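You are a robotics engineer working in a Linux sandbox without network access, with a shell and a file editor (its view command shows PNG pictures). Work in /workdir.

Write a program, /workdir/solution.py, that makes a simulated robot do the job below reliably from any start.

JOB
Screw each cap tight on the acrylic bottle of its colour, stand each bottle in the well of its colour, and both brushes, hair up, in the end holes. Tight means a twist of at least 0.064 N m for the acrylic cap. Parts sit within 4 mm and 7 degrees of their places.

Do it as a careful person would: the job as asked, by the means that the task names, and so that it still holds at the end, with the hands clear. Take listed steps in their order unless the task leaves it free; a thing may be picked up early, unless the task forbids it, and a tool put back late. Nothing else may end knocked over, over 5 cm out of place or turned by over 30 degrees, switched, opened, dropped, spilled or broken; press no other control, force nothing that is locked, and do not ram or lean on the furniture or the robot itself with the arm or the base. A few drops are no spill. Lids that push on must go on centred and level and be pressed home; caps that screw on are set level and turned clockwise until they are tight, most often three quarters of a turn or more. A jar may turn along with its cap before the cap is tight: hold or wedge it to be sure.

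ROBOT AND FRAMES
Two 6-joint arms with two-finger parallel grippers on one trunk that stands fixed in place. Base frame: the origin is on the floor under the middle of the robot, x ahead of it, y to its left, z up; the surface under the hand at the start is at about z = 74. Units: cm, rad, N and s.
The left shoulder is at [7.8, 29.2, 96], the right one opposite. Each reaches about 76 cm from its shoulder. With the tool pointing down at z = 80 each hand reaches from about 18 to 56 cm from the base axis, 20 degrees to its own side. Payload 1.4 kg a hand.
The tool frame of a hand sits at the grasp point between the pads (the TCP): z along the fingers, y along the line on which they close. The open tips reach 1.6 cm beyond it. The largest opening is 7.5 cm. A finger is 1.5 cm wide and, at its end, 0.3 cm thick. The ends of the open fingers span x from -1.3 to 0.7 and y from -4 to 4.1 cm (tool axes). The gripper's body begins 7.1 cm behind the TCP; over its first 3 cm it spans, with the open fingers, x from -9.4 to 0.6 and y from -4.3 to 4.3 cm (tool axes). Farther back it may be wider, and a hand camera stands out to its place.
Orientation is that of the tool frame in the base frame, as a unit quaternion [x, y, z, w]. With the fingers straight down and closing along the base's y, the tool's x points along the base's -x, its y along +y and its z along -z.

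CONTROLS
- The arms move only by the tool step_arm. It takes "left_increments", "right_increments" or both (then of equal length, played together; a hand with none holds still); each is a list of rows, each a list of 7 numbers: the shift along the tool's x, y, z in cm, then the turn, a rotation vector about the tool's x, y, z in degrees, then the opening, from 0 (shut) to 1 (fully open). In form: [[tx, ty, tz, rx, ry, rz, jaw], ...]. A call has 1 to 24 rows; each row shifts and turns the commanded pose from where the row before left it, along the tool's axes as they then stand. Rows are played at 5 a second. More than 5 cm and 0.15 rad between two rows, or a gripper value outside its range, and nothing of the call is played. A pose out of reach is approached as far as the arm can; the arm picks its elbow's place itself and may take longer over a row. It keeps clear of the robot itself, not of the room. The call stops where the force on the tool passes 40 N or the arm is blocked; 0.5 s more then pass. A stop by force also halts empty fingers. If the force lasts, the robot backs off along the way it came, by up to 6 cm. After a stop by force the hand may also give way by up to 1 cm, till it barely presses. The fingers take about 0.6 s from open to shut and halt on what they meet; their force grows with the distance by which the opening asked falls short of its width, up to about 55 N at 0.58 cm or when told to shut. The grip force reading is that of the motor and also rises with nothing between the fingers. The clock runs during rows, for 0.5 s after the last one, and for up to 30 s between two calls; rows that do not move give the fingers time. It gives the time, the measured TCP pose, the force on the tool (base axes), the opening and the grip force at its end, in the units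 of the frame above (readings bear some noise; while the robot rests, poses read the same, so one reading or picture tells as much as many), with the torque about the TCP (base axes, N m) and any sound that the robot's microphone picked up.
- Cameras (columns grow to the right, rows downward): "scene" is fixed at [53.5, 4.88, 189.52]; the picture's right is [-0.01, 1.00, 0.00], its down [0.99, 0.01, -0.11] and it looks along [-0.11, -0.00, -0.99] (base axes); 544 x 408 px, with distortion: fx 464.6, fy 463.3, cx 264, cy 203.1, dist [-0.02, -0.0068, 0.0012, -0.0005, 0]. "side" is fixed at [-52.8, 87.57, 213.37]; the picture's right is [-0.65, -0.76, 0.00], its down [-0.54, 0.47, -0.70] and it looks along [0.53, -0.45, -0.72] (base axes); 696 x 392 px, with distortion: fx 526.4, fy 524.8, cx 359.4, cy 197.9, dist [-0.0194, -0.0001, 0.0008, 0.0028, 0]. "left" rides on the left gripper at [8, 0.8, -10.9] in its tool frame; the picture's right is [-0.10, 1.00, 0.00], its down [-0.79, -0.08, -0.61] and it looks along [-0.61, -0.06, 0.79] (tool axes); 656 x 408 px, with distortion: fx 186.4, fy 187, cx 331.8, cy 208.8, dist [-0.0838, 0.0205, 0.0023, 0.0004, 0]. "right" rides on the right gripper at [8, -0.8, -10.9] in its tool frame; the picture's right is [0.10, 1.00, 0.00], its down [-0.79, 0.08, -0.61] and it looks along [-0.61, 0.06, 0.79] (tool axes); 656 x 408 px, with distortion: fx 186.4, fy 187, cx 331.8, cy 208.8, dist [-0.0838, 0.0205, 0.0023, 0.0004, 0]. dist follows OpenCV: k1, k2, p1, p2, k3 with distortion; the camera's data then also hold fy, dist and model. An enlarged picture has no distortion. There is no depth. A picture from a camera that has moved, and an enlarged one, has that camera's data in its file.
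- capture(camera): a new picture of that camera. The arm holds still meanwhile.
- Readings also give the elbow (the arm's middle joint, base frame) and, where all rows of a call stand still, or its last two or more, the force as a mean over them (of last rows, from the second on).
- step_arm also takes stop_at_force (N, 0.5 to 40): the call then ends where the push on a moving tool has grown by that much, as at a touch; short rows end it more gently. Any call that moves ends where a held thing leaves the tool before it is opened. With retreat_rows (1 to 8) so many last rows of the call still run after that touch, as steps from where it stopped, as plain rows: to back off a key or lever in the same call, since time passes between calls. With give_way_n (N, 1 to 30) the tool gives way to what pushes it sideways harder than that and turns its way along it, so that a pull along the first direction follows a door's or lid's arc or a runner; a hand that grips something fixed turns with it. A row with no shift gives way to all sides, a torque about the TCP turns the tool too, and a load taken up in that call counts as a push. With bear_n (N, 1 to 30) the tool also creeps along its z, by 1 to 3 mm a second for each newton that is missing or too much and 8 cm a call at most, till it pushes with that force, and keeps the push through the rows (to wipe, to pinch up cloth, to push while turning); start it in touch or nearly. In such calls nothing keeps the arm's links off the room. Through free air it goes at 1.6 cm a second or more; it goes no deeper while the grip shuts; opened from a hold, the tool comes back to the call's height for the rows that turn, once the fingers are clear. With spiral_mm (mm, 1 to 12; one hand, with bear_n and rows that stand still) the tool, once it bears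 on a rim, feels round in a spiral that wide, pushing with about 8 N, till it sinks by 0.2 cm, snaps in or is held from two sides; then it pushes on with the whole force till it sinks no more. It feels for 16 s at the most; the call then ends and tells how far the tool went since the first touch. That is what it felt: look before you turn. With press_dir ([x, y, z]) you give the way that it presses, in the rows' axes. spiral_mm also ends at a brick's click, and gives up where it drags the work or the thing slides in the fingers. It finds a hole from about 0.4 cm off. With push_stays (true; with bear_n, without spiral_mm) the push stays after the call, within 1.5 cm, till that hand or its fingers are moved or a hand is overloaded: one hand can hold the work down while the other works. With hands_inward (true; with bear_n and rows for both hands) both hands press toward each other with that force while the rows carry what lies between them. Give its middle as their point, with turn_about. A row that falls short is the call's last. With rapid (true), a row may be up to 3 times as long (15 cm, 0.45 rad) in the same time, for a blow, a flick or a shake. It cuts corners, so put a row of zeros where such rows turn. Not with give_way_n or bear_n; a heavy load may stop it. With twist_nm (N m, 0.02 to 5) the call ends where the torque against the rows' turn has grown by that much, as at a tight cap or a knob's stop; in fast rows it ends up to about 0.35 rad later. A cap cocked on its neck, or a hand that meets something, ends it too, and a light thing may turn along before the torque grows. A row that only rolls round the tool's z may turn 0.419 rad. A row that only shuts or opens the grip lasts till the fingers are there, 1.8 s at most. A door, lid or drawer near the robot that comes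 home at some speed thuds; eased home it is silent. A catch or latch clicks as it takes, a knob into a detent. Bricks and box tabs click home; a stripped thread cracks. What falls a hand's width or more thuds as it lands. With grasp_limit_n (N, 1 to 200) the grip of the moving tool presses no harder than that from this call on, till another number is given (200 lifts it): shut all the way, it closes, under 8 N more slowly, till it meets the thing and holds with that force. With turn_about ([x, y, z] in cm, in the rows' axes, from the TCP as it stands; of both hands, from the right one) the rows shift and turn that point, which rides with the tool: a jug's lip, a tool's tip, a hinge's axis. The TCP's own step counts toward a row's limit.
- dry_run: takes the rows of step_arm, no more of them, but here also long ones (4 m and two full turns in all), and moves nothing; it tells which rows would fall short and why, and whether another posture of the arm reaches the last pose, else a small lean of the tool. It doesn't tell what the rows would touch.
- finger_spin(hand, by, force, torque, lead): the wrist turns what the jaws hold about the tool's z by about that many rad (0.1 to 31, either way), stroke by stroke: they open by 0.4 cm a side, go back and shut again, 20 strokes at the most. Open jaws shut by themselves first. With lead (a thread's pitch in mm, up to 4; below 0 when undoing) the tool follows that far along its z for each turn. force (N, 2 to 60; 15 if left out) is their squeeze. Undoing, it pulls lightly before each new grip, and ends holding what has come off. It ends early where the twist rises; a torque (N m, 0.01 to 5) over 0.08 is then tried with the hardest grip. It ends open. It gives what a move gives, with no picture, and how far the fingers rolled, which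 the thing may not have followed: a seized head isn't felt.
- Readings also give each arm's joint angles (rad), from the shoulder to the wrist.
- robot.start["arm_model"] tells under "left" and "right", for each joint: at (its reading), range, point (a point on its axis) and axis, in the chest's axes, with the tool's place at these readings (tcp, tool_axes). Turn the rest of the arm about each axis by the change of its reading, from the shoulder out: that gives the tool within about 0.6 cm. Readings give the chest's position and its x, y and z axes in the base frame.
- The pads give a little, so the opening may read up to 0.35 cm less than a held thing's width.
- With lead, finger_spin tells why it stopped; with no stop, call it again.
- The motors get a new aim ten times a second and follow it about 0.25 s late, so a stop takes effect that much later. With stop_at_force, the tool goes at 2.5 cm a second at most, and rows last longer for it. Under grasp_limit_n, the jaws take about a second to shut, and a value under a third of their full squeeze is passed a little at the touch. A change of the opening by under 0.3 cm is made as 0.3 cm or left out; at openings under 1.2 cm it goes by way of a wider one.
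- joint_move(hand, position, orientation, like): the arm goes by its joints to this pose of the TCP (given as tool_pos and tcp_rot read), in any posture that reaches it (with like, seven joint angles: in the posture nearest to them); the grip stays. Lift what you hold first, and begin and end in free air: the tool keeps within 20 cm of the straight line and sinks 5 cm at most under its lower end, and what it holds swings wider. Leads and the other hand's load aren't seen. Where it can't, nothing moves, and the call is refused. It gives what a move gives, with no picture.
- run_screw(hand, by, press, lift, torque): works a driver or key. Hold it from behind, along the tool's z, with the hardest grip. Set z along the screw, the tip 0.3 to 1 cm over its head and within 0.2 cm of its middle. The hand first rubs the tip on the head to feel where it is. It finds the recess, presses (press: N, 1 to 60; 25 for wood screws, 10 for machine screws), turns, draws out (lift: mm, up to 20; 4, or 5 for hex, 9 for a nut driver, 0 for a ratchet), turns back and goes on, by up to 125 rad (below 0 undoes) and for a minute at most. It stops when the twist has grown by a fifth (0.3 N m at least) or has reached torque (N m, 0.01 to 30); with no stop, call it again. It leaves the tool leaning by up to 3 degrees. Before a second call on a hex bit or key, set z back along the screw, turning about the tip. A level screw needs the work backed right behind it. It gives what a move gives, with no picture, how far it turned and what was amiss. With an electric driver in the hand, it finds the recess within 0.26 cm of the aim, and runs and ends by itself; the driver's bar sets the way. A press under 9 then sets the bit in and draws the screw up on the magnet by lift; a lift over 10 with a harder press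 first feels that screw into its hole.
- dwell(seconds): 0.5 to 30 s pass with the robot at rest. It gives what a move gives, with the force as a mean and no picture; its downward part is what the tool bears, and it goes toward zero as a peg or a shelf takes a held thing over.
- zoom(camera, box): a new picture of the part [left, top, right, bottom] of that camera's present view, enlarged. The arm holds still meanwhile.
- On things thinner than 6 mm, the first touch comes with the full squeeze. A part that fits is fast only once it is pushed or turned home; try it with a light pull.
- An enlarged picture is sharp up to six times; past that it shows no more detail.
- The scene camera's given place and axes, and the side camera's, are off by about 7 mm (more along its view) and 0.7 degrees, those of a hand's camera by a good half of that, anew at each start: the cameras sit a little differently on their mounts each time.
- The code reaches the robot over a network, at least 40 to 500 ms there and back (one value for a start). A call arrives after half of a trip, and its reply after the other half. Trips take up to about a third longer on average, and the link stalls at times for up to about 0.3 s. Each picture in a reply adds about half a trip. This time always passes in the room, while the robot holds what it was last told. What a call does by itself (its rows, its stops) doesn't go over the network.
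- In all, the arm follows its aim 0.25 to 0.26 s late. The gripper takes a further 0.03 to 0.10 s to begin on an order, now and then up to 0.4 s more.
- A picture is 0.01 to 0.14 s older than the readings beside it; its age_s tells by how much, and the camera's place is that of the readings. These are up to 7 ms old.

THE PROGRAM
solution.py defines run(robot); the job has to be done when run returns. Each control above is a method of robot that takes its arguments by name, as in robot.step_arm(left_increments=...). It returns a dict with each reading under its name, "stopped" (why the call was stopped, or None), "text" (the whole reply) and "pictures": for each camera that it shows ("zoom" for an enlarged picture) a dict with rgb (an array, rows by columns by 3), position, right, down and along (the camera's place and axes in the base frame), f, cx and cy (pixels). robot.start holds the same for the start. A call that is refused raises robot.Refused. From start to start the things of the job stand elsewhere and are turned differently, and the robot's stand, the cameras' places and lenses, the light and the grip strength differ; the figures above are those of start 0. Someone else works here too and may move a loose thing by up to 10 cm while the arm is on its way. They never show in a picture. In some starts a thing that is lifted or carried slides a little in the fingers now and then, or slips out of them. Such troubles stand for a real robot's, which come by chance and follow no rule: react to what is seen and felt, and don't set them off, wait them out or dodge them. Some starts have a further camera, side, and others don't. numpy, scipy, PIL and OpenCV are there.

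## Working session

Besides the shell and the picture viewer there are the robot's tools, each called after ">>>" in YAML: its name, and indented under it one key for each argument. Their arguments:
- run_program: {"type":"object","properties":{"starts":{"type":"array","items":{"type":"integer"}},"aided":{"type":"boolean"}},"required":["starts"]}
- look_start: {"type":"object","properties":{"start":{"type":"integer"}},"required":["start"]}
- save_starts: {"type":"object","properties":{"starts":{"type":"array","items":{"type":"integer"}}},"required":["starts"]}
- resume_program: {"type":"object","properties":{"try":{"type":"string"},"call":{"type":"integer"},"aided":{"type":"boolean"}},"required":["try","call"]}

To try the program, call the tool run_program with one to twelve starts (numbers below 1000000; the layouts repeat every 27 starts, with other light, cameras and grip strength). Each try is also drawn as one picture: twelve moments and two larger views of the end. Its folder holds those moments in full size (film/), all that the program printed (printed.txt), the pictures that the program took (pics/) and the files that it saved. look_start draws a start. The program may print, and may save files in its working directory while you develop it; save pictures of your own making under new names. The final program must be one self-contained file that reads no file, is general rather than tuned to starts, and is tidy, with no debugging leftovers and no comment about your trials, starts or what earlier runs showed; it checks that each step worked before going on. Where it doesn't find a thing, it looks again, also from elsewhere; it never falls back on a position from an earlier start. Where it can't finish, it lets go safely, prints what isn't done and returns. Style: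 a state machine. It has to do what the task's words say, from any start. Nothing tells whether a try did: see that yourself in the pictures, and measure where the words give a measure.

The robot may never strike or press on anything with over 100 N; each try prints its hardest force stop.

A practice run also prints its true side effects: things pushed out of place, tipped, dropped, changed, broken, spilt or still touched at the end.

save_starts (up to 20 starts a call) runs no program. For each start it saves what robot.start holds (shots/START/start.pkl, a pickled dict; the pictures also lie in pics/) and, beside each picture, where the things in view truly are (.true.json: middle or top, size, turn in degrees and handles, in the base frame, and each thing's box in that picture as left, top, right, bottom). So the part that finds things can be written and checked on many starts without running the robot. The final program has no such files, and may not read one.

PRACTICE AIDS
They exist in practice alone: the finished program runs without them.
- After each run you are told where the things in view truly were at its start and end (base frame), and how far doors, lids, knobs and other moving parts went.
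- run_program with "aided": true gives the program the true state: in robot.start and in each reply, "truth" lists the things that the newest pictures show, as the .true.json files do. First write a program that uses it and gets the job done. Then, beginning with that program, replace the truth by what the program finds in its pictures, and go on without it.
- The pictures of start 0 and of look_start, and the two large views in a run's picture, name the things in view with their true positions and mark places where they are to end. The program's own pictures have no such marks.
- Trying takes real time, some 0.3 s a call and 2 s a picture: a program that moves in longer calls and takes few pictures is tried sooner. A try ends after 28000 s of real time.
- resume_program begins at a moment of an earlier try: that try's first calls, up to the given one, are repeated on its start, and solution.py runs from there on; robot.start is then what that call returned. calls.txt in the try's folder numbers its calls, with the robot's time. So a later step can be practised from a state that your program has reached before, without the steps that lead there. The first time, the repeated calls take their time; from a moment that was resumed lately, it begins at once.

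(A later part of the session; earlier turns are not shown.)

```bash
cd /workdir && for r in 011 012 013; do echo == $r; ls runs/${r}_start6 | tr '\n' ' '; head -70 runs/${r}_start6/log.txt | cut -c1-200; done
```

```text
== 011
D.pkl calls.txt film film.png log.txt pics printed.txt solution.py    settle 0.05
down 84.7 [26.95 -5.33 84.93] roll 88 [1.0, -0.5, 4.1] [0.04, 0.0, 0.0] 2.73 None None cap [26.9, -5.3, 84.0] -115.0 1 bot [26.9, -5.3, 79.0] -63.0 1 REL -52.0
down 84.4 [26.93 -5.28 84.82] roll 88 [1.8, -2.7, 8.3] [0.07, -0.01, 0.0] 2.73 None None cap [26.9, -5.2, 84.0] -115.0 0 bot [26.9, -5.2, 79.0] -62.0 0 REL -53.0
down 84.1 [26.84 -5.32 84.76] roll 88 [-0.9, 1.6, 10.4] [0.06, 0.02, 0.08] 2.73 None None cap [26.9, -5.3, 84.0] -115.0 1 bot [26.9, -5.3, 79.0] -62.0 1 REL -53.0
turn 0 1 [26.88 -5.42 84.64] roll 58 [-2.3, 5.0, 7.5] [-0.03, -0.06, 0.05] 2.73 None None cap [26.9, -5.3, 83.9] -145.0 0 bot [26.9, -5.3, 79.0] -63.0 0 REL -82.0
turn 0 2 [26.87 -5.45 84.62] roll 29 [-2.5, 6.3, 6.6] [-0.01, 0.01, 0.06] 2.73 None None cap [26.9, -5.2, 83.9] -177.0 0 bot [26.9, -5.3, 79.0] -64.0 0 REL -113.0
turn 0 3 [26.85 -5.48 84.59] roll 0 [1.4, -3.4, 8.4] [0.02, 0.0, 0.07] 2.73 None None cap [26.9, -5.2, 83.9] 152.0 0 bot [26.9, -5.2, 79.0] -64.0 0 REL -144.0
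turn 0 4 [26.83 -5.38 84.49] roll -28 [1.6, -4.6, 7.3] [0.03, 0.1, 0.07] 2.73 None None cap [26.9, -5.1, 83.9] 121.0 1 bot [26.9, -5.2, 79.0] -65.0 1 REL -174.0
turn 0 5 [26.99 -5.23 84.45] roll -58 [1.4, -5.1, 8.0] [-0.05, 0.03, 0.08] 2.73 None None cap [27.0, -5.0, 83.9] 89.0 1 bot [26.9, -5.1, 79.0] -66.0 1 REL -205.0
turn 0 6 [27.07 -5.17 84.41] roll -88 [0.5, -3.6, 8.6] [0.05, 0.08, 0.08] 2.73 None None cap [27.2, -5.1, 83.8] 58.0 2 bot [27.0, -5.1, 79.0] -67.0 2 REL -235.0
   settle 0.05
regrip [27.05 -5.4  84.83] roll 87 [0.8, -2.0, 2.6] [0.03, -0.04, 0.02] 2.69 None None cap [26.9, -5.4, 83.8] 57.0 1 bot [26.8, -5.3, 79.0] -68.0 1 REL -235.0
press [26.74 -5.36 84.63] roll 87 [2.6, -2.7, 12.5] [0.08, -0.02, 0.02] 2.69 None None cap [26.7, -5.4, 83.8] 57.0 1 bot [26.7, -5.3, 79.0] -68.0 1 REL -235.0
turn 1 1 [26.76 -5.41 84.59] roll 58 [-2.6, 6.0, 8.5] [-0.02, 0.07, 0.02] 2.69 None None cap [26.7, -5.3, 83.8] 26.0 0 bot [26.8, -5.3, 79.0] -68.0 0 REL -266.0
turn 1 2 [26.83 -5.42 84.59] roll 29 [-3.9, 5.5, 6.1] [0.05, -0.03, 0.07] 2.69 None None cap [26.8, -5.2, 83.8] -5.0 1 bot [26.8, -5.3, 79.0] -69.0 0 REL -296.0
turn 1 3 [26.78 -5.44 84.54] roll 0 [0.1, 0.4, 9.8] [0.04, 0.07, 0.08] 2.69 None None cap [26.7, -5.2, 83.7] -37.0 1 bot [26.7, -5.2, 79.0] -70.0 1 REL -327.0
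turn 1 4 [26.78 -5.41 84.55] roll -28 [3.2, -5.6, 12.1] [0.01, 0.15, 0.08] 2.67 None None cap [26.8, -5.1, 83.7] -69.0 1 bot [26.7, -5.2, 79.0] -71.0 1 REL -358.0
turn 1 5 [26.86 -5.21 84.52] roll -57 [0.6, -4.5, 12.0] [0.04, 0.12, 0.04] 2.67 None None cap [26.9, -5.0, 83.7] -101.0 2 bot [26.8, -5.1, 79.0] -71.0 2 REL -390.0
turn 1 6 [27.15 -5.14 84.48] roll -88 [0.4, -4.5, 11.1] [0.02, 0.14, 0.06] 2.67 None None cap [27.3, -5.0, 83.7] -133.0 4 bot [27.0, -5.1, 79.1] -73.0 4 REL -420.0
   settle 0.08
regrip [26.96 -5.3  84.86] roll 87 [2.4, -3.0, 1.8] [0.02, -0.02, 0.0] 2.69 None None cap [26.8, -5.3, 83.7] -134.0 1 bot [26.8, -5.3, 79.0] -74.0 1 REL -420.0
press [26.81 -5.26 84.66] roll 87 [1.0, -0.2, 13.2] [0.06, -0.04, 0.02] 2.69 None None cap [26.7, -5.3, 83.7] -133.0 1 bot [26.7, -5.3, 79.0] -73.0 1 REL -420.0
turn 2 1 [26.81 -5.37 84.6 ] roll 58 [-1.1, 5.7, 10.1] [-0.03, -0.07, 0.05] 2.69 None None cap [26.7, -5.3, 83.6] -164.0 0 bot [26.7, -5.3, 79.0] -73.0 0 REL -451.0
turn 2 2 [26.79 -5.45 84.61] roll 29 [-1.8, 2.9, 9.2] [0.03, 0.02, 0.06] 2.69 None None cap [26.7, -5.2, 83.6] 165.0 1 bot [26.7, -5.2, 79.0] -74.0 1 REL -481.0
turn 2 3 [26.75 -5.48 84.58] roll 1 [-2.0, 3.7, 10.8] [0.03, 0.02, 0.08] 2.69 None None cap [26.7, -5.1, 83.6] 134.0 1 bot [26.7, -5.2, 79.0] -75.0 1 REL -511.0
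turn 2 4 [26.75 -5.42 84.59] roll -28 [2.9, -5.8, 11.4] [0.01, 0.09, 0.06] 2.69 None None cap [26.7, -5.1, 83.6] 102.0 1 bot [26.7, -5.2, 79.0] -75.0 1 REL -543.0
turn 2 5 [26.73 -5.33 84.55] roll -57 [1.2, -4.3, 12.5] [0.03, 0.16, 0.06] 2.69 None None cap [26.8, -5.0, 83.6] 71.0 1 bot [26.7, -5.1, 79.0] -76.0 1 REL -573.0
turn 2 6 [26.86 -5.16 84.5 ] roll -87 [-1.2, -4.3, 13.8] [-0.01, 0.18, 0.05] 2.69 None None cap [27.1, -5.0, 83.6] 40.0 3 bot [26.9, -5.1, 79.1] -77.0 3 REL -603.0
   settle 0.04
regrip [27.   -5.4  84.64] roll 88 [0.4, -1.3, 0.6] [0.06, 0.0, -0.03] 2.71 None None cap [26.8, -5.5, 83.5] 39.0 1 bot [26.8, -5.4, 79.0] -77.0 1 REL -604.0
press [26.83 -5.29 84.4 ] roll 88 [2.2, -0.9, 9.8] [0.03, -0.03, 0.01] 2.71 None None cap [26.7, -5.4, 83.5] 39.0 0 bot [26.7, -5.4, 79.0] -77.0 0 REL -604.0
turn 3 1 [26.89 -5.46 84.38] roll 58 [-2.5, 5.4, 5.8] [-0.02, 0.0, 0.05] 2.71 None None cap [26.7, -5.4, 83.5] 9.0 0 bot [26.7, -5.4, 79.0] -77.0 0 REL -634.0
turn 3 2 [26.88 -5.53 84.35] roll 29 [-4.1, 5.5, 7.4] [0.04, 0.02, 0.06] 2.71 None None cap [26.7, -5.3, 83.5] -23.0 1 bot [26.7, -5.3, 79.0] -78.0 1 REL -665.0
turn 3 3 [26.81 -5.54 84.34] roll 1 [-3.9, 5.8, 8.3] [-0.03, 0.02, 0.08] 2.71 None None cap [26.7, -5.2, 83.5] -54.0 1 bot [26.7, -5.3, 79.0] -79.0 1 REL -695.0
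turn 3 4 [26.79 -5.51 84.37] roll -28 [2.1, -6.3, 9.6] [0.01, 0.07, 0.07] 2.71 None None cap [26.7, -5.1, 83.4] -86.0 2 bot [26.7, -5.2, 79.0] -80.0 2 REL -726.0
turn 3 5 [26.79 -5.22 84.32] roll -57 [-0.2, -4.0, 10.7] [-0.02, 0.11, 0.13] 2.71 None None cap [26.9, -4.8, 83.4] -117.0 3 bot [26.8, -5.0, 79.1] -86.0 3 REL -751.0
turn 3 6 [26.79 -4.6  84.3 ] roll -87 [0.4, -3.5, 10.2] [0.02, 0.11, 0.12] 2.71 None None cap [27.2, -4.3, 83.4] -148.0 3 bot [26.9, -4.3, 79.1] -117.0 3 REL -751.0
   settle 0.03
regrip [27.01 -5.39 84.56] roll 88 [-1.6, 2.3, 0.5] [0.02, -0.06, 0.06] 2.69 None None cap [27.1, -5.3, 83.4] -150.0 1 bot [27.0, -5.2, 79.0] -119.0 1 REL -751.0
press [26.84 -5.35 84.39] roll 88 [2.9, -2.0, 11.6] [0.06, -0.08, -0.03] 2.69 None None cap [27.0, -5.2, 83.4] -150.0 0 bot [27.0, -5.2, 79.0] -118.0 0 REL -752.0
turn 4 1 [26.87 -5.71 84.39] roll 59 [-3.1, 3.5, 8.0] [0.08, 0.02, 0.08] 2.69 None None cap [27.0, -5.6, 83.4] -180.0 1 bot [27.0, -5.6, 79.0] -146.0 1 REL -754.0
turn 4 2 [26.59 -5.37 84.4 ] roll 29 [-2.9, 6.1, 7.5] [-0.1, -0.08, 0.07] 2.69 None None cap [26.7, -5.2, 83.4] 148.0 0 bot [26.7, -5.2, 79.0] -178.0 0 REL -754.0
turn 4 3 [26.66 -5.28 84.4 ] roll 1 [0.7, -1.0, 9.6] [-0.02, 0.03, 0.12] 2.69 None None cap [26.8, -5.1, 83.4] 117.0 0 bot [26.8, -5.1, 79.0] 154.0 0 REL -757.0
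turn 4 4 [26.64 -4.9  84.41] roll -27 [1.9, -2.6, 9.0] [-0.13, 0.07, 0.11] 2.69 None None cap [26.8, -4.7, 83.4] 86.0 0 bot [26.8, -4.7, 79.0] 124.0 0 REL -758.0
turn 4 5 [26.98 -4.77 84.37] roll -57 [1.6, -4.0, 12.2] [-0.1, 0.14, 0.13] 2.69 None None cap [27.2, -4.5, 83.4] 54.0 0 bot [27.2, -4.5, 79.0] 93.0 0 REL -759.0
turn 4 6 [27.27 -4.89 84.4 ] roll -87 [2.2, -2.4, 9.8] [-0.04, 0.18, 0.11] 2.69 None None cap [27.6, -4.7, 83.4] 22.0 1 bot [27.6, -4.7, 79.0] 61.0 0 REL -759.0
   settle 0.05
regrip [26.97 -5.44 84.43] roll 88 [1.0, -0.3, 2.6] [0.04, -0.05, 0.03] 2.67 None None cap [27.0, -5.4, 83.4] 22.0 0 bot [27.0, -5.3, 79.0] 61.0 0 REL -759.0
press [26.86 -5.42 84.3 ] roll 88 [-1.3, 3.1, 9.1] [0.02, -0.03, -0.04] 2.67 None None cap [27.0, -5.4, 83.4] 22.0 0 bot [27.0, -5.4, 79.0] 61.0 0 REL -759.0
up [27.   -5.23 90.29] roll 88 [-1.0, 0.4, -2.3] [-0.07, -0.02, 0.04] 4.45 None None cap [27.0, -5.3, 83.4] 22.0 0 bot [27.0, -5.3, 79.0] 61.0 0 REL -759.0
== 012
calls.txt film film.png log.txt pics printed.txt solution.py    settle 0.07
down 5.0 [27.04 -5.39 84.91] roll 88 [-4.5, 6.4, 1.9] [-0.05, -0.02, 0.01] 2.69  None cap [27.0, -5.4, 84.0] -115.0 1 bot [27.0, -5.3, 79.0] -62.0 1 REL -53.0 [-0. -1.  0. -0.  1.  2.]
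down 10.0 [27.05 -5.35 84.86] roll 88 [0.9, -1.6, 6.7] [0.02, -0.03, 0.01] 2.69  None cap [27.0, -5.4, 84.0] -115.0 1 bot [27.0, -5.3, 79.0] -62.0 1 REL -53.0 [-1.  0.  1.  0.  2.  4.]
down 15.0 [27.08 -5.31 84.81] roll 88 [-3.9, 4.2, 9.6] [-0.11, -0.11, 0.02] 2.69  None cap [27.0, -5.4, 84.0] -115.0 1 bot [27.0, -5.3, 79.0] -62.0 1 REL -53.0 [-3.  5. -5.  6. -0.  2.]
down 20.0 [26.95 -5.31 84.73] roll 88 [-0.1, 0.8, 12.8] [-0.01, -0.07, 0.01] 2.69  None cap [27.0, -5.3, 84.0] -115.0 0 bot [27.0, -5.3, 79.0] -62.0 0 REL -53.0 [-2.  1.  6. -4. -4.  0.]
turn 0 0 [26.84 -5.41 84.68] roll 29 [-1.1, 3.4, 12.9] [-0.03, 0.03, 0.04] 2.69  None cap [26.9, -5.2, 83.9] -178.0 1 bot [26.9, -5.3, 79.0] -63.0 1 REL -115.0 [-1. -2. 11. -7. -6. 20.]
turn 0 1 [26.81 -5.47 84.66] roll -29 [1.4, -4.7, 14.5] [0.09, 0.19, 0.08] 2.69  None cap [26.9, -5.2, 83.9] 119.0 1 bot [26.9, -5.3, 79.0] -64.0 1 REL -177.0 [ 2.  3.  0. -2. -3. 19.]
turn 0 2 [26.84 -5.38 84.6 ] roll -88 [0.3, -3.6, 14.2] [-0.02, 0.08, 0.04] 2.69  None cap [27.0, -5.3, 83.8] 56.0 1 bot [27.0, -5.3, 79.0] -64.0 1 REL -240.0 [ 2.  3.  1. -3. -2. 18.]
   settle 0.06
regrip [26.99 -5.34 84.88] roll 88 [0.1, -1.2, 0.6] [0.0, 0.03, 0.01] 2.65  None cap [27.0, -5.3, 83.8] 56.0 0 bot [26.9, -5.3, 79.0] -64.0 0 REL -240.0 
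press [26.94 -5.23 84.68] roll 88 [2.3, -2.4, 13.2] [0.04, -0.15, 0.02] 2.65  None cap [27.0, -5.3, 83.8] 55.0 0 bot [26.9, -5.3, 79.0] -64.0 0 REL -241.0 [-0.  2.  4.  1.  2.  4.]
turn 1 0 [26.86 -5.47 84.62] roll 29 [-1.3, 4.3, 12.4] [-0.11, 0.0, 0.07] 2.65  None cap [26.9, -5.3, 83.8] -8.0 0 bot [26.9, -5.3, 79.0] -65.0 0 REL -303.0 [ 2.  5.  1. -1. -0. 20.]
turn 1 1 [26.81 -5.52 84.6 ] roll -28 [1.9, -6.3, 13.2] [0.05, 0.08, 0.09] 2.65  None cap [26.9, -5.2, 83.7] -71.0 0 bot [26.9, -5.2, 79.0] -65.0 0 REL -366.0 [ 2.  1.  4. -9. -2. 23.]
turn 1 2 [26.79 -5.39 84.55] roll -88 [-0.3, -3.5, 11.1] [-0.07, 0.06, 0.04] 2.65  None cap [27.0, -5.3, 83.6] -134.0 0 bot [26.9, -5.2, 79.0] -66.0 0 REL -428.0 [ 3.  4.  0. -2. -4. 24.]
   settle 0.06
regrip [26.86 -5.41 84.82] roll 88 [-0.3, 1.2, -0.1] [-0.01, 0.06, -0.01] 2.67  None cap [27.0, -5.3, 83.7] -134.0 0 bot [27.0, -5.3, 79.0] -65.0 0 REL -429.0 
press [26.97 -5.24 84.56] roll 88 [-2.6, 3.0, 11.2] [0.07, -0.07, 0.09] 2.67  None cap [27.0, -5.3, 83.6] -134.0 0 bot [27.0, -5.3, 79.0] -65.0 0 REL -429.0 [-0.  3.  5. -1.  4.  5.]
turn 2 0 [26.89 -5.39 84.54] roll 29 [-0.5, 0.3, 13.1] [-0.03, -0.05, 0.09] 2.67  None cap [27.0, -5.2, 83.6] 163.0 0 bot [26.9, -5.2, 79.0] -66.0 0 REL -491.0 [-2.  4.  4. -2. -4. 21.]
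turn 2 1 [26.81 -5.49 84.49] roll -29 [1.9, -4.4, 13.4] [-0.02, 0.08, 0.05] 2.67  None cap [27.0, -5.2, 83.5] 100.0 0 bot [27.0, -5.2, 79.0] -66.0 0 REL -554.0 [ 2.  9. -7.  3. -3. 20.]
turn 2 2 [26.88 -5.35 84.41] roll -88 [-0.3, -2.9, 14.3] [0.0, 0.0, 0.04] 2.67  None cap [27.0, -5.2, 83.5] 37.0 0 bot [27.0, -5.2, 79.0] -67.0 0 REL -616.0 [ 1.  5.  3. -6. -2. 23.]
   settle 0.06
regrip [27.2  -5.48 84.84] roll 87 [-3.1, 1.7, 0.0] [-0.02, -0.02, 0.04] 2.71  None cap [27.2, -5.4, 83.5] 37.0 2 bot [27.1, -5.3, 79.0] -67.0 2 REL -616.0 
press [27.   -5.28 84.58] roll 88 [-3.1, 4.0, 11.2] [-0.05, -0.08, -0.03] 2.69  None cap [27.0, -5.3, 83.5] 37.0 0 bot [27.0, -5.3, 79.0] -67.0 0 REL -616.0 [ -1.  -0.  12. -12.   1.  -3.]
turn 3 0 [26.88 -5.43 84.52] roll 29 [-2.0, 3.8, 11.8] [-0.15, -0.08, 0.08] 2.69  None cap [27.0, -5.3, 83.4] -25.0 0 bot [27.0, -5.3, 79.0] -67.0 0 REL -678.0 [-1.  7.  0.  0. -6. 20.]
turn 3 1 [26.83 -5.42 84.51] roll -29 [1.9, -5.2, 12.5] [0.03, 0.11, 0.09] 2.69  None cap [27.0, -5.2, 83.4] -88.0 0 bot [27.0, -5.2, 79.0] -68.0 0 REL -740.0 [ 1.  2.  5. -7. -3. 18.]
turn 3 2 [26.96 -4.99 84.5 ] roll -88 [1.7, -2.8, 12.0] [-0.08, 0.11, 0.06] 2.69  None cap [27.1, -4.8, 83.4] -151.0 1 bot [27.1, -4.8, 79.0] -109.0 1 REL -762.0 [-2.  4.  3.  6.  4. 22.]
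   settle 0.07
regrip [26.92 -5.2  84.63] roll 88 [-2.8, 3.8, 0.3] [0.0, 0.05, 0.01] 2.67  None cap [27.2, -4.9, 83.4] -152.0 1 bot [27.2, -4.8, 79.1] -110.0 1 REL -762.0 
press [26.96 -5.07 84.39] roll 88 [1.8, -2.2, 15.3] [0.01, -0.17, 0.03] 2.67  None cap [27.3, -4.8, 83.4] -152.0 1 bot [27.2, -4.8, 79.0] -110.0 1 REL -762.0 [-2.  3.  4.  5.  6. -1.]
turn 4 0 [27.   -5.51 84.38] roll 28 [-1.4, 2.2, 12.1] [-0.09, -0.18, 0.14] 2.69  None cap [27.4, -5.5, 83.4] 146.0 0 bot [27.4, -5.5, 79.0] -172.0 0 REL -762.0 [ -0.  11. -11.   5.  -2.  12.]
turn 4 1 [26.76 -5.22 84.39] roll -28 [2.0, -4.3, 15.7] [-0.1, 0.11, 0.14] 2.69  None cap [27.0, -5.3, 83.4] 83.0 0 bot [27.0, -5.3, 79.0] 129.0 0 REL -766.0 [ 3. -3. 12. -5.  8. 30.]
turn 4 2 [27.06 -5.29 84.36] roll -88 [0.4, -3.4, 14.9] [-0.08, 0.19, 0.13] 2.69  None cap [27.1, -5.3, 83.4] 20.0 0 bot [27.1, -5.3, 79.0] 66.0 0 REL -766.0 [  1.  -1.   8. -12.   9.  27.]
   settle 0.03
regrip [26.99 -5.45 84.58] roll 88 [2.4, -4.0, -1.1] [0.08, 0.0, -0.03] 2.67  None cap [27.1, -5.3, 83.4] 20.0 0 bot [27.1, -5.3, 79.0] 66.0 0 REL -766.0 
press [26.93 -5.32 84.33] roll 88 [1.7, -1.3, 12.6] [0.0, -0.06, 0.03] 2.67  None cap [27.1, -5.3, 83.4] 20.0 0 bot [27.1, -5.3, 79.0] 66.0 0 REL -766.0 [ 2.  3.  5. -3.  5.  3.]
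F 20 twist 0.09 [26.7  -5.35 84.3 ] roll 34 [-2.8, 3.8, 11.5] [-0.02, -0.09, 0.13] 2.67  None cap [26.8, -5.2, 83.4] -37.0 1 bot [26.8, -5.3, 79.0] 10.0 0 REL -767.0 [ -0.   3.   9.  -3. -10.  18.]
   settle 0.05
regrip [26.92 -5.27 84.58] roll 88 [-0.4, -0.6, -0.3] [-0.02, -0.05, 0.03] 2.65  None cap [26.8, -5.3, 83.4] -36.0 0 bot [26.8, -5.3, 79.0] 10.0 0 REL -766.0 
F 20 twist 0.13 [27.03 -5.54 84.33] roll 34 [-1.1, 4.5, 12.6] [-0.13, -0.1, 0.16] 2.65  None cap [26.9, -5.3, 83.4] -93.0 0 bot [26.9, -5.3, 79.0] -47.0 0 REL -766.0 [-1.  9. -5. -2. -0. 21.]
   settle 0.06
regrip [27.03 -5.39 84.64] roll 88 [-5.1, 6.4, -0.2] [-0.01, -0.02, 0.06] 2.67  None cap [27.0, -5.4, 83.4] -94.0 1 bot [27.0, -5.4, 79.0] -47.0 1 REL -767.0 
F 28 twist 0.13 [26.94 -5.42 84.56] roll 77 [3.2, -3.9, 5.5] [-0.07, -0.13, -0.07] 2.67 stopped in row 3 (left hand): the torque grew by the amount asked; the None cap [27.0, -5.4, 83.4] -104.0 0 bot 
   settle 0.06
regrip [27.07 -5.45 84.54] roll 88 [4.6, -5.8, -0.3] [0.02, 0.04, 0.02] 2.67  None cap [27.0, -5.4, 83.4] -104.0 1 bot [27.0, -5.4, 79.0] -51.0 0 REL -773.0 
F 28 twist 0.17 [26.5  -5.52 84.19] roll 34 [-2.6, 2.1, 15.3] [-0.05, -0.05, 0.15] 2.67  None cap [26.4, -5.3, 83.4] -160.0 0 bot [26.4, -5.4, 79.0] -108.0 0 REL -772.0 [  3.  11.   1.   3. -16.  26.]
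   settle 0.07
regrip [26.99 -5.32 84.63] roll 88 [3.6, -5.8, -0.2] [0.01, -0.05, -0.01] 2.67  None cap [26.5, -5.6, 83.4] -160.0 2 bot [26.4, -5.5, 79.0] -108.0 2 REL -772.0 
F 28 twist 0.25 [26.83 -6.26 84.31] roll 35 [0.5, 0.9, 18.1] [-0.05, 0.05, 0.18] 2.65  None cap [26.4, -6.1, 83.4] 145.0 2 bot [26.5, -6.2, 79.0] -162.0 2 REL -773.0 [  1.  11.  -7. -19. -29.  32.]
   settle 0.03
regrip [27.08 -5.44 84.61] roll 88 [3.8, -3.8, 2.8] [0.09, -0.03, 0.0] 2.52  None cap [26.4, -6.0, 83.4] 146.0 2 bot [26.5, -6.1, 79.0] -161.0 2 REL -773.0 
up [26.98 -5.28 89.88] roll 88 [0.2, 0.8, -2.9] [-0.03, -0.07, -0.03] 4.51  None cap [26.6, -6.3, 83.4] 147.0 0 bot [26.6, -6.3, 79.0] -160.0 0 REL -773.0 
== 013
calls.txt film film.png log.txt pics printed.txt solution.py    settle 0.06
off 0.35 tilt 0.00 [27.14 -5.37 85.12] roll 87 8.6 -0.05 []  None cap [27.2, -5.3, 84.3] -116.0 6 bot [26.9, -5.4, 79.0] -63.0 1 REL -53.0 [ -2.  -5.   1.   8. -14.   2.]
  lifted [26.96 -5.39 86.25] roll 88 -1.8 -0.07 []  None cap [27.0, -5.2, 85.3] -116.0 5 bot [27.0, -5.4, 79.0] -63.0 0 REL -53.0 
   settle 0.05
off 0.25 tilt 0.00 [27.25 -5.32 84.81] roll 87 4.9 -0.01 []  None cap [27.2, -5.3, 84.0] -117.0 2 bot [27.1, -5.4, 79.0] -63.0 2 REL -54.0 [-1.  0.  3. -2.  0. -1.]
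  lifted [27.12 -5.32 86.06] roll 88 -4.1 0.02 []  None cap [27.2, -5.1, 85.1] -116.0 2 bot [27.0, -5.1, 80.1] -62.0 2 REL -54.0 
   settle 0.03
off 0.18 tilt 0.00 [27.14 -5.06 84.81] roll 87 3.8 0.0 []  None cap [27.1, -5.1, 84.0] -117.0 1 bot [27.0, -5.1, 79.0] -63.0 1 REL -54.0 [ 0. -1.  5. -4. -0. -2.]
  lifted [26.96 -4.93 86.  ] roll 87 -3.6 -0.02 []  None cap [27.0, -4.8, 85.1] -116.0 1 bot [26.9, -4.8, 80.1] -62.0 1 REL -54.0 
   settle 0.03
off 0.12 tilt 0.00 [27.01 -4.63 84.78] roll 87 5.4 0.01 []  None cap [26.9, -4.7, 84.0] -117.0 1 bot [26.9, -4.7, 79.0] -63.0 1 REL -54.0 [-3. -0.  5. -1. -1. -1.]
  lifted [26.9  -4.66 86.05] roll 87 -4.5 0.0 []  None cap [26.9, -4.5, 85.2] -117.0 1 bot [26.8, -4.4, 80.2] -63.0 1 REL -54.0 
   settle 0.06
off 0.00 tilt 0.10 [26.8  -4.25 84.82] roll 88 8.5 -0.01 []  None cap [26.8, -4.2, 84.1] -117.0 5 bot [26.8, -3.8, 79.1] -63.0 5 REL -54.0 [-2. -3.  9. -5.  0. -2.]
  lifted [26.87 -3.65 86.16] roll 87 -0.8 0.02 []  None cap [26.8, -3.7, 85.2] -117.0 0 bot [26.8, -3.7, 80.3] -63.0 0 REL -54.0 
   settle 0.03
press [26.6 -3.5 84.4] roll 86 19.7 -0.01 []  None cap [26.7, -3.5, 84.0] -117.0 0 bot [26.7, -3.5, 79.0] -63.0 0 REL -54.0 [-0. 11.  5. -0. -3.  0.]
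turn 0 0 [26.61 -3.58 84.12] roll 42 17.8 0.04 []  None cap [26.7, -3.5, 83.9] -165.0 0 bot [26.7, -3.5, 79.0] -63.0 0 REL -102.0 [-3. 17.  5. -3. -8. 18.]
turn 0 1 [26.55 -3.65 84.07] roll -1 18.4 0.09 []  None cap [26.7, -3.4, 83.9] 147.0 0 bot [26.7, -3.5, 79.0] -64.0 0 REL -149.0 [  0.  14.   8. -10.  -5.  23.]
turn 0 2 [26.54 -3.65 84.  ] roll -45 17.1 0.06 []  None cap [26.7, -3.4, 83.8] 99.0 0 bot [26.7, -3.4, 79.0] -64.0 0 REL -197.0 [ -1.  12.  11. -16. -11.  17.]
turn 0 3 [26.55 -3.49 83.94] roll -90 17.0 0.08 []  None cap [26.8, -3.5, 83.8] 51.0 1 bot [26.7, -3.4, 79.0] -65.0 0 REL -244.0 [ -1.  13.  11. -13. -10.  19.]
open [26.75 -3.58 84.65] roll -91 17.0 0.08 []  None cap [26.7, -3.5, 83.8] 51.0 0 bot [26.7, -3.5, 79.0] -65.0 0 REL -244.0 
   settle 0.01
regrip [26.81 -3.6  84.9 ] roll 87 -0.1 0.0 []  None cap [26.8, -3.6, 84.0] 51.0 1 bot [26.8, -3.7, 79.2] -65.0 1 REL -244.0 
press [26.73 -3.28 84.37] roll 86 21.6 0.01 []  None cap [26.9, -3.5, 83.8] 51.0 0 bot [26.9, -3.5, 79.0] -65.0 0 REL -244.0 [ -3.   7.  10. -11.   2.   2.]
turn 1 0 [26.74 -3.54 84.37] roll 42 22.6 0.04 []  None cap [26.8, -3.5, 83.8] 4.0 0 bot [26.9, -3.5, 79.0] -65.0 0 REL -291.0 [ -2.   9.   5. -11.  -0.  19.]
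turn 1 1 [26.62 -3.54 84.27] roll -2 21.3 0.08 []  None cap [26.8, -3.4, 83.7] -44.0 1 bot [26.8, -3.4, 79.0] -66.0 1 REL -338.0 [ -1.  11.   5. -11.  -3.  16.]
turn 1 2 [26.67 -3.58 84.28] roll -45 21.3 0.02 []  None cap [26.8, -3.4, 83.7] -92.0 0 bot [26.8, -3.4, 79.0] -66.0 0 REL -386.0 [ -1.  10.   2. -12.  -4.  15.]
turn 1 3 [26.6  -3.33 84.18] roll -90 21.9 0.06 []  None cap [26.9, -3.4, 83.6] -140.0 0 bot [26.9, -3.4, 79.0] -67.0 0 REL -433.0 [ -2.   8.  10. -12.  -5.  11.]
open [26.81 -3.48 84.67] roll -92 21.9 0.06 []  None cap [26.8, -3.3, 83.7] -140.0 0 bot [26.8, -3.3, 79.0] -67.0 0 REL -433.0 
   settle 0.06
regrip [26.81 -3.35 84.85] roll 86 0.5 -0.07 []  None cap [26.8, -3.3, 83.7] -140.0 0 bot [26.8, -3.3, 79.0] -67.0 0 REL -433.0 
press [26.66 -3.16 84.13] roll 86 20.9 0.02 []  None cap [26.8, -3.3, 83.6] -139.0 0 bot [26.8, -3.3, 79.0] -66.0 0 REL -433.0 [ -1.   9.  17. -19.  -4.   4.]
turn 2 0 [26.7  -3.3  84.05] roll 42 17.9 0.08 []  None cap [26.8, -3.2, 83.6] 174.0 0 bot [26.8, -3.3, 79.0] -67.0 0 REL -479.0 [ -2.  14.  10. -16.  -6.  19.]
turn 2 1 [26.67 -3.38 84.01] roll -2 16.9 0.07 []  None cap [26.8, -3.2, 83.6] 126.0 1 bot [26.8, -3.2, 79.0] -67.0 1 REL -527.0 [ -2.  15.   6. -15.  -9.  16.]
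turn 2 2 [26.59 -3.33 83.91] roll -45 16.6 0.07 []  None cap [26.8, -3.2, 83.5] 79.0 1 bot [26.8, -3.2, 79.0] -68.0 0 REL -573.0 [  0.  11.  15. -24.  -8.  17.]
turn 2 3 [26.61 -3.21 83.82] roll -91 17.4 0.03 []  None cap [26.8, -3.2, 83.5] 32.0 0 bot [26.8, -3.2, 79.0] -68.0 0 REL -620.0 [  0.  13.  16. -24.  -8.  13.]
open [26.8  -3.35 84.47] roll -92 17.4 0.03 []  None cap [26.8, -3.2, 83.5] 31.0 0 bot [26.8, -3.2, 79.0] -69.0 0 REL -620.0 
   settle 0.05
regrip [26.9  -3.15 84.77] roll 86 0.3 0.0 []  None cap [26.8, -3.2, 83.5] 31.0 0 bot [26.8, -3.2, 79.0] -69.0 0 REL -620.0 
press [26.75 -2.99 84.36] roll 86 22.6 0.03 []  None cap [26.8, -3.2, 83.5] 31.0 0 bot [26.8, -3.2, 79.0] -69.0 0 REL -620.0 [-4.  8.  5. -2. -4.  2.]
turn 3 0 [26.62 -3.02 84.24] roll 42 24.9 0.08 [0.06, 0.1, 0.07, 0.06]  None cap [26.7, -3.1, 83.5] -17.0 1 bot [26.7, -3.1, 79.0] -70.0 1 REL -667.0 [-3.  8. 10. -3. -6. 22.]
turn 3 1 [26.68 -3.22 84.33] roll -2 24.1 0.1 [0.09, 0.07, 0.02, 0.1]  None cap [26.7, -3.0, 83.4] -65.0 1 bot [26.7, -3.0, 79.0] -71.0 1 REL -714.0 [-2. 13. -6.  3. -9. 12.]
turn 3 2 [26.61 -3.11 84.23] roll -45 23.5 0.14 [0.05, 0.03, 0.08, 0.08]  None cap [26.8, -3.0, 83.4] -112.0 1 bot [26.7, -3.0, 79.0] -73.0 1 REL -759.0 [ 1. 10.  1. -2.  1. 25.]
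turn 3 3 [26.75 -2.55 84.24] roll -90 22.3 0.14 [0.05, 0.06, 0.02, 0.02]  None cap [27.3, -2.5, 83.4] -159.0 2 bot [27.2, -2.4, 79.0] -112.0 1 REL -767.0 [-1.  6.  9.  4. 12. 33.]
open [26.87 -2.95 84.63] roll -91 22.3 0.14 []  None cap [27.2, -2.3, 83.4] -160.0 0 bot [27.2, -2.3, 79.0] -113.0 0 REL -767.0 
   settle 0.08
regrip [27.16 -2.31 84.72] roll 84 0.7 0.02 []  None cap [27.1, -2.3, 83.4] -160.0 0 bot [27.1, -2.3, 79.0] -113.0 0 REL -767.0 
press [26.97 -2.03 84.19] roll 84 24.4 0.0 []  None cap [27.1, -2.3, 83.4] -159.0 0 bot [27.1, -2.3, 79.0] -112.0 0 REL -767.0 [ -4.   6.  15. -10. -10.  -6.]
turn 4 0 [26.77 -2.45 84.29] roll 41 23.0 0.18 [0.09, 0.05, 0.09, 0.05]  None cap [26.7, -2.4, 83.4] 154.0 1 bot [26.7, -2.4, 79.0] -152.0 1 REL -774.0 [ -1.   8.   8.  -3. -22.  36.]
turn 4 1 [26.18 -1.9  84.32] roll -2 22.3 0.18 [0.12, 0.09, 0.05, 0.05]  None cap [26.1, -1.6, 83.4] 106.0 1 bot [26.0, -1.6, 79.0] 160.0 1 REL -774.0 [  0.   8.   9.  22. -28.  37.]
turn 4 2 [26.23 -1.02 84.34] roll -45 24.6 0.2 [0.07, 0.1, 0.06, 0.03]  None cap [26.4, -0.6, 83.4] 59.0 2 bot [26.3, -0.5, 79.0] 113.0 2 REL -774.0 [ 2.  6. 10. 44. -3. 41.]
turn 4 3 [26.93 -0.43 84.29] roll -91 25.3 0.15 [0.05, 0.08, 0.07, 0.1]  None cap [27.5, -0.2, 83.4] 12.0 3 bot [27.4, 0.0, 79.0] 66.0 3 REL -774.0 [-2.  2. 18. 43. 31. 30.]
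open [27.27 -1.99 84.6 ] roll -92 25.3 0.15 []  None cap [27.4, -1.6, 83.4] 12.0 0 bot [27.4, -1.6, 79.0] 66.0 0 REL -774.0 
   settle 0.06
regrip [27.44 -1.57 84.62] roll 84 0.0 -0.01 []  None cap [27.3, -1.6, 83.4] 12.0 0 bot [27.4, -1.6, 79.0] 66.0 0 REL -774.0 
up [27.25 -1.4  89.91] roll 83 -2.9 0.04 []  None cap [27.4, -1.6, 83.4] 12.0 0 bot [27.4, -1.6, 79.0] 66.0 0 REL -774.0 
```

```bash
cd /workdir && for s in 1 2 5 9 13 26; do echo == $s; grep "^PICK\|!!!" runs/020_start$s/log.txt | cut -c1-150 | sed 's/the \(bottle\|cap\) of well /\1/g; s/cpu [0-9]* //' | head -24; done; cat dev/t_rec.py
```

```text
== 1
PICK call 81 t 171 cap1 right cost 3.76 lean 1 held 0 from [ 49.12 -26.17  75.65] -> [ 34.56 -13.9   74.6 ] 
PICK call 100 t 220 cap1 left cost 2.02 lean 5 held 5 from [ 34.4  -13.93  75.64] -> [31.93 29.41 82.92] ONTO
PICK call 237 t 464 bottle1 left cost 2.44 lean 25 held -25 from [32.76 28.92 79.45] -> [48.64 -6.85 75.2 ] 
PICK call 263 t 504 cap2 right cost 3.58 lean 5 held -5 from [26.69  1.04 75.33] -> [ 34.51 -17.89  74.6 ] 
PICK call 285 t 562 bottle4 left cost 12.70 lean 20 held 20 from [41.47 18.35 79.  ] -> [37.03 28.08 74.6 ] 
  !!! Trouble('bottle4 is not to be seen in the fingers') 
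PICK call 346 t 681 bottle4 left cost 12.82 lean 20 held 20 from [41.88 19.18 79.  ] -> [37.03 28.08 74.6 ] 
  !!! Trouble('bottle4 is not to be seen in the fingers') 
PICK call 405 t 795 bottle4 left cost 13.90 lean 20 held 20 from [42.11 20.19 79.05] -> [37.03 28.08 74.6 ] 
PICK call 426 t 850 cap5 left cost 16.55 lean 20 held 20 from [46.66 23.74 75.65] -> [43.12 36.01 74.6 ] 
  !!! Trouble('cap5 is not to be seen in the fingers') 
  !!! Trouble('cap5 is not to be seen in the fingers') 
PICK call 482 t 950 cap5 left cost 16.31 lean 20 held 20 from [46.41 23.59 75.68] -> [43.12 36.01 74.6 ] 
  !!! Trouble('cap5 is not to be seen in the fingers') 
  !!! Trouble("the left arm can't reach that far") 
== 2
PICK call 81 t 157 cap1 left cost 3.49 lean 34 held -35 from [ 41.22 -19.36  75.63] -> [49.35 33.29 82.93] ONTO
  !!! Trouble("cap1 doesn't go into its place") 
PICK call 171 t 300 cap1 left cost 4.36 lean 34 held -35 from [ 41.15 -19.37  75.63] -> [49.43 33.28 82.93] ONTO
PICK call 282 t 514 bottle1 left cost 2.14 lean 25 held -25 from [48.79 34.47 79.58] -> [47.58 -7.65 75.2 ] 
PICK call 308 t 552 cap5 right cost 2.99 lean 4 held -5 from [ 31.77 -11.15  75.64] -> [ 41.81 -20.95  74.6 ] 
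PICK call 330 t 605 cap2 right cost 2.90 lean 4 held -5 from [ 32.59 -17.52  75.64] -> [ 33.84 -23.09  74.6 ] 
== 5
PICK call 79 t 158 bottle1 left cost 1.64 lean 15 held -15 from [56.56 17.89 79.  ] -> [40.45 21.13 74.6 ] 
  !!! Trouble('the left arm was stopped: stopped in row 5 (left hand): the held thing left the tool; the commanded pose is now the measured one') 
PICK call 130 t 243 bottle1 left cost 1.75 lean 20 held -20 from [57.5  17.73 79.04] -> [40.45 21.13 74.6 ] 
PICK call 147 t 274 cap1 right cost 1.74 lean 0 held 0 from [ 40.49 -47.55  75.61] -> [ 34.6  -24.89  74.6 ] 
PICK call 172 t 315 cap1 left cost 3.59 lean 35 held -35 from [ 34.8  -25.25  75.65] -> [40.14 21.33 82.95] ONTO
PICK call 284 t 517 bottle1 right cost 3.21 lean 35 held -35 from [39.17 21.34 79.53] -> [ 48.58 -17.65  75.2 ] 
  !!! Trouble('the right arm was stopped: stopped in row 13 (right hand): the held thing left the tool; the commanded pose is now the measured one') 
PICK call 339 t 609 bottle1 right cost 7.99 lean 25 held -115 from [ 39.36 -24.79  76.32] -> [ 34.64 -29.97  76.35] LYING
PICK call 358 t 654 bottle1 right cost 5.39 lean 29 held -60 from [ 34.58 -34.77  76.35] -> [ 48.58 -17.65  75.2 ] 
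  !!! Trouble('bottle1 is not to be seen in the fingers') 
PICK call 440 t 772 bottle1 right cost 5.54 lean 34 held -55 from [ 34.56 -34.67  76.36] -> [ 40.64 -36.87  74.6 ] 
PICK call 460 t 811 bottle1 right cost 2.12 lean 10 held -10 from [ 40.64 -36.93  79.5 ] -> [ 48.58 -17.65  75.2 ] 
PICK call 479 t 839 bottle4 right cost 1.71 lean 5 held -5 from [29.99 10.26 78.99] -> [ 34.62 -28.89  74.6 ] 
PICK call 505 t 891 bottle5 right cost 2.59 lean 5 held -5 from [ 54.87 -15.62  79.07] -> [ 40.64 -36.87  74.6 ] 
PICK call 524 t 933 cap5 right cost 33.27 lean 30 held -30 from [55.99  1.98 75.67] -> [38.46 17.12 74.6 ] 
== 9
PICK call 78 t 170 bottle1 left cost 1.39 lean 0 held 0 from [25.92 46.6  79.02] -> [28.76 34.9  74.6 ] 
PICK call 96 t 211 cap1 left cost 1.85 lean 1 held 0 from [ 33.9  -13.41  75.64] -> [28.51 34.67 83.05] ONTO
PICK call 127 t 264 cap5 right cost 3.43 lean 5 held -5 from [35.25  9.15 75.65] -> [ 28.99 -15.1   74.6 ] 
PICK call 150 t 328 bottle4 left cost 12.24 lean 20 held 20 from [24.07 25.55 78.98] -> [34.78 30.93 74.6 ] 
  !!! Trouble('bottle4 is not to be seen where it should be') 
PICK call 274 t 579 bottle4 left cost 12.25 lean 20 held 20 from [24.11 25.55 79.  ] -> [34.78 30.93 74.6 ] 
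  !!! Trouble('the left arm was stopped: stopped in row 5 (left hand): the held thing left the tool; the commanded pose is now the measured one') 
PICK call 424 t 882 bottle4 left cost 9.50 lean 5 held -95 from [31.16 23.83 76.34] -> [32.81 29.33 76.35] LYING
PICK call 442 t 928 bottle4 left cost 9.03 lean 26 held -115 from [32.81 25.17 76.41] -> [32.73 38.51 76.35] LYING
== 13
PICK call 83 t 180 cap1 right cost 1.78 lean 0 held 0 from [31.24 -9.92 75.57] -> [ 45.16 -25.44  74.6 ] 
  !!! Trouble('cap1 is not to be seen where it should be') 
PICK call 138 t 284 cap1 right cost 4.60 lean 41 held -40 from [ 45.65 -25.66  75.69] -> [38.84 23.78 82.86] ONTO
PICK call 271 t 529 bottle1 right cost 3.35 lean 40 held -40 from [37.93 24.73 79.42] -> [ 53.29 -12.32  75.2 ] 
  !!! Trouble('cap4 is no longer where it was') 
  !!! AttributeError("'float' object has no attribute 'reshape'") Traceback (most recent call last):
== 26
PICK call 88 t 191 bottle1 right cost 1.80 lean 25 held -25 from [60.01 -9.83 79.01] -> [ 31.49 -32.26  74.6 ] 
PICK call 117 t 251 cap1 right cost 2.98 lean 20 held -20 from [ 40.43 -32.56  75.78] -> [ 31.39 -32.11  82.89] ONTO
PICK call 243 t 465 bottle1 right cost 1.43 lean 1 held 0 from [ 30.53 -32.03  79.45] -> [ 38.19 -20.2   75.2 ] 
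PICK call 265 t 497 cap5 right cost 3.44 lean 9 held -5 from [36.48  7.72 75.7 ] -> [ 28.61 -35.04  74.6 ] 
PICK call 282 t 534 bottle4 left cost 13.38 lean 20 held 20 from [49.88  6.75 79.03] -> [53.46 14.06 74.6 ] 
PICK call 312 t 591 cap4 left cost 17.92 lean 20 held 20 from [ 18.4  -13.43  75.64] -> [ 19.01 -16.49  74.6 ] 
  !!! Trouble('cap4 is not to be seen where it should be') 
PICK call 358 t 694 cap4 left cost 17.73 lean 20 held 20 from [ 18.39 -13.41  75.67] -> [ 19.01 -16.49  74.6 ] 
  !!! Trouble('cap4 is not to be seen where it should be') 
PICK call 403 t 792 cap4 left cost 18.03 lean 20 held 20 from [ 18.43 -13.46  75.64] -> [ 19.01 -16.49  74.6 ] 
  !!! Trouble('cap4 is not to be seen where it should be') 
PICK call 449 t 893 cap4 left cost 18.16 lean 20 held 20 from [ 18.37 -13.42  75.61] -> [ 19.01 -16.49  74.6 ] 
  !!! Trouble('cap4 is not to be seen where it should be') 
PICK call 496 t 995 cap4 left cost 18.16 lean 20 held 20 from [ 18.42 -13.43  75.6 ] -> [ 19.01 -16.49  74.6 ] 
  !!! Trouble('cap4 is not to be seen where it should be') 
PICK call 542 t 1094 cap4 left cost 17.87 lean 20 held 20 from [ 18.43 -13.42  75.68] -> [ 19.01 -16.49  74.6 ] 
  !!! Trouble('cap4 is not to be seen where it should be') 
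PICK call 586 t 1189 cap4 left cost 18.00 lean 20 held 20 from [ 18.44 -13.43  75.66] -> [ 19.01 -16.49  74.6 ] 
  !!! Trouble('cap4 is not to be seen where it should be') 
PICK call 632 t 1292 cap4 left cost 17.99 lean 20 held 20 from [ 18.4  -13.42  75.64] -> [ 19.01 -16.49  74.6 ] 
  !!! Trouble('cap4 is not to be seen where it should be') 
PICK call 680 t 1395 cap4 left cost 18.16 lean 19 held 20 from [ 18.38 -13.4   75.6 ] -> [ 19.01 -16.49  74.6 ] 
  !!! Trouble('cap4 is not to be seen where it should be') 
PICK call 726 t 1493 cap4 left cost 18.15 lean 20 held 20 from [ 18.44 -13.46  75.63] -> [ 19.01 -16.49  74.6 ] 
import sys; sys.path.insert(0,'/workdir/dev')
from ld import *
def finger_mask(view):
    (tcp,axes),gap=view.hand
    mask=np.zeros(view.rgb.shape[:2],np.uint8)
    finger=np.array([(x,gap/2+y,z+0.05) for z,back,thick in FINGER for x in (back-0.1,FINGER_FRONT+0.1) for y in (-0.05,thick+0.15)])
    palm=np.stack(grid([-9.6,0.8],[-6,6],[-5.6,-8]),1)
    for part in (finger,finger*[1,-1,1],palm):
        cv2.fillConvexPoly(mask,cv2.convexHull(np.clip(view.project(tcp+part@axes.T),-2e4,2e4).astype(np.int32)),1)
    return mask.astype(np.float32)
_IDX={}
def picfile(run,v):
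    if run not in _IDX: _IDX[run]=[(f[:-5]+'.png',json.load(open(f))) for f in sorted(glob.glob('/workdir/runs/%s/pics/*_zoom.json'%run))]
    return min(_IDX[run],key=lambda e:norm(e[1]['position']-v.stated_place)+10*norm(e[1]['along']-v.stated_axes[:,2])+abs(e[1]['f']-v.focal[0])+abs(e[1]['cx']-v.centre[0])+abs(e[1]['cy']-v.centre[1]))[0]
def hydrate(run,v):
    v.rgb=cv2.imread(picfile(run,v))[:,:,::-1].copy(); v.hidden=finger_mask(v) if hasattr(v,'hand') else None
    return v
def records(run): return unpickle('/workdir/runs/%s/rec.pkl'%run)
def show(v,th,solids=(),size=420,dots=True):
    p,t,u=th.shape.outline(th.middle,th.axis,v.place); px,n=project_edges(v,p,t)
    u=u&v.shows(px,4)&in_sight(p,v.place,solids); off,found=nearest_edges(v.softened,px,n,2.5)
    allp=v.project(p); c=(allp.min(0)+allp.max(0))/2; r=np.ptp(allp,axis=0).max()*.58
    M=np.array([[size/2/r,0,size/2-c[0]*size/2/r],[0,size/2/r,size/2-c[1]*size/2/r]])
    out=cv2.warpAffine(np.clip(v.rgb[:,:,::-1]*1.3,0,255).astype(np.uint8),M,(size,size),flags=cv2.INTER_CUBIC)
    if dots:
      for x,ok in zip(px[u],(found&(np.abs(off)<1.3))[u]): cv2.circle(out,tuple((M@np.append(x,1)).round().astype(int).clip(-999,999)),1 if ok else 2,(0,255,0) if ok else (0,0,255),-1)
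    return out
if __name__=='__main__':
    run=sys.argv[1]; R=records(run); ims=[];labs=[]
    for c in map(int,sys.argv[2:]):
        rs=[r for r in R if r['views'][0].call==c and r['slack']<.01]
        for name in sorted({r['thing'].shape.name for r in rs}):
            r=max([r for r in rs if r['thing'].shape.name==name],key=lambda r:r['share']); v=hydrate(run,r['views'][0])
            ims.append(show(v,r['out'],r['solids'])); labs.append('%d %.2f %.0fpx/cm'%(c,r['share'],v.scale_at(r['out'].middle)))
    tile(ims,4,'view/a.png',labs)
```

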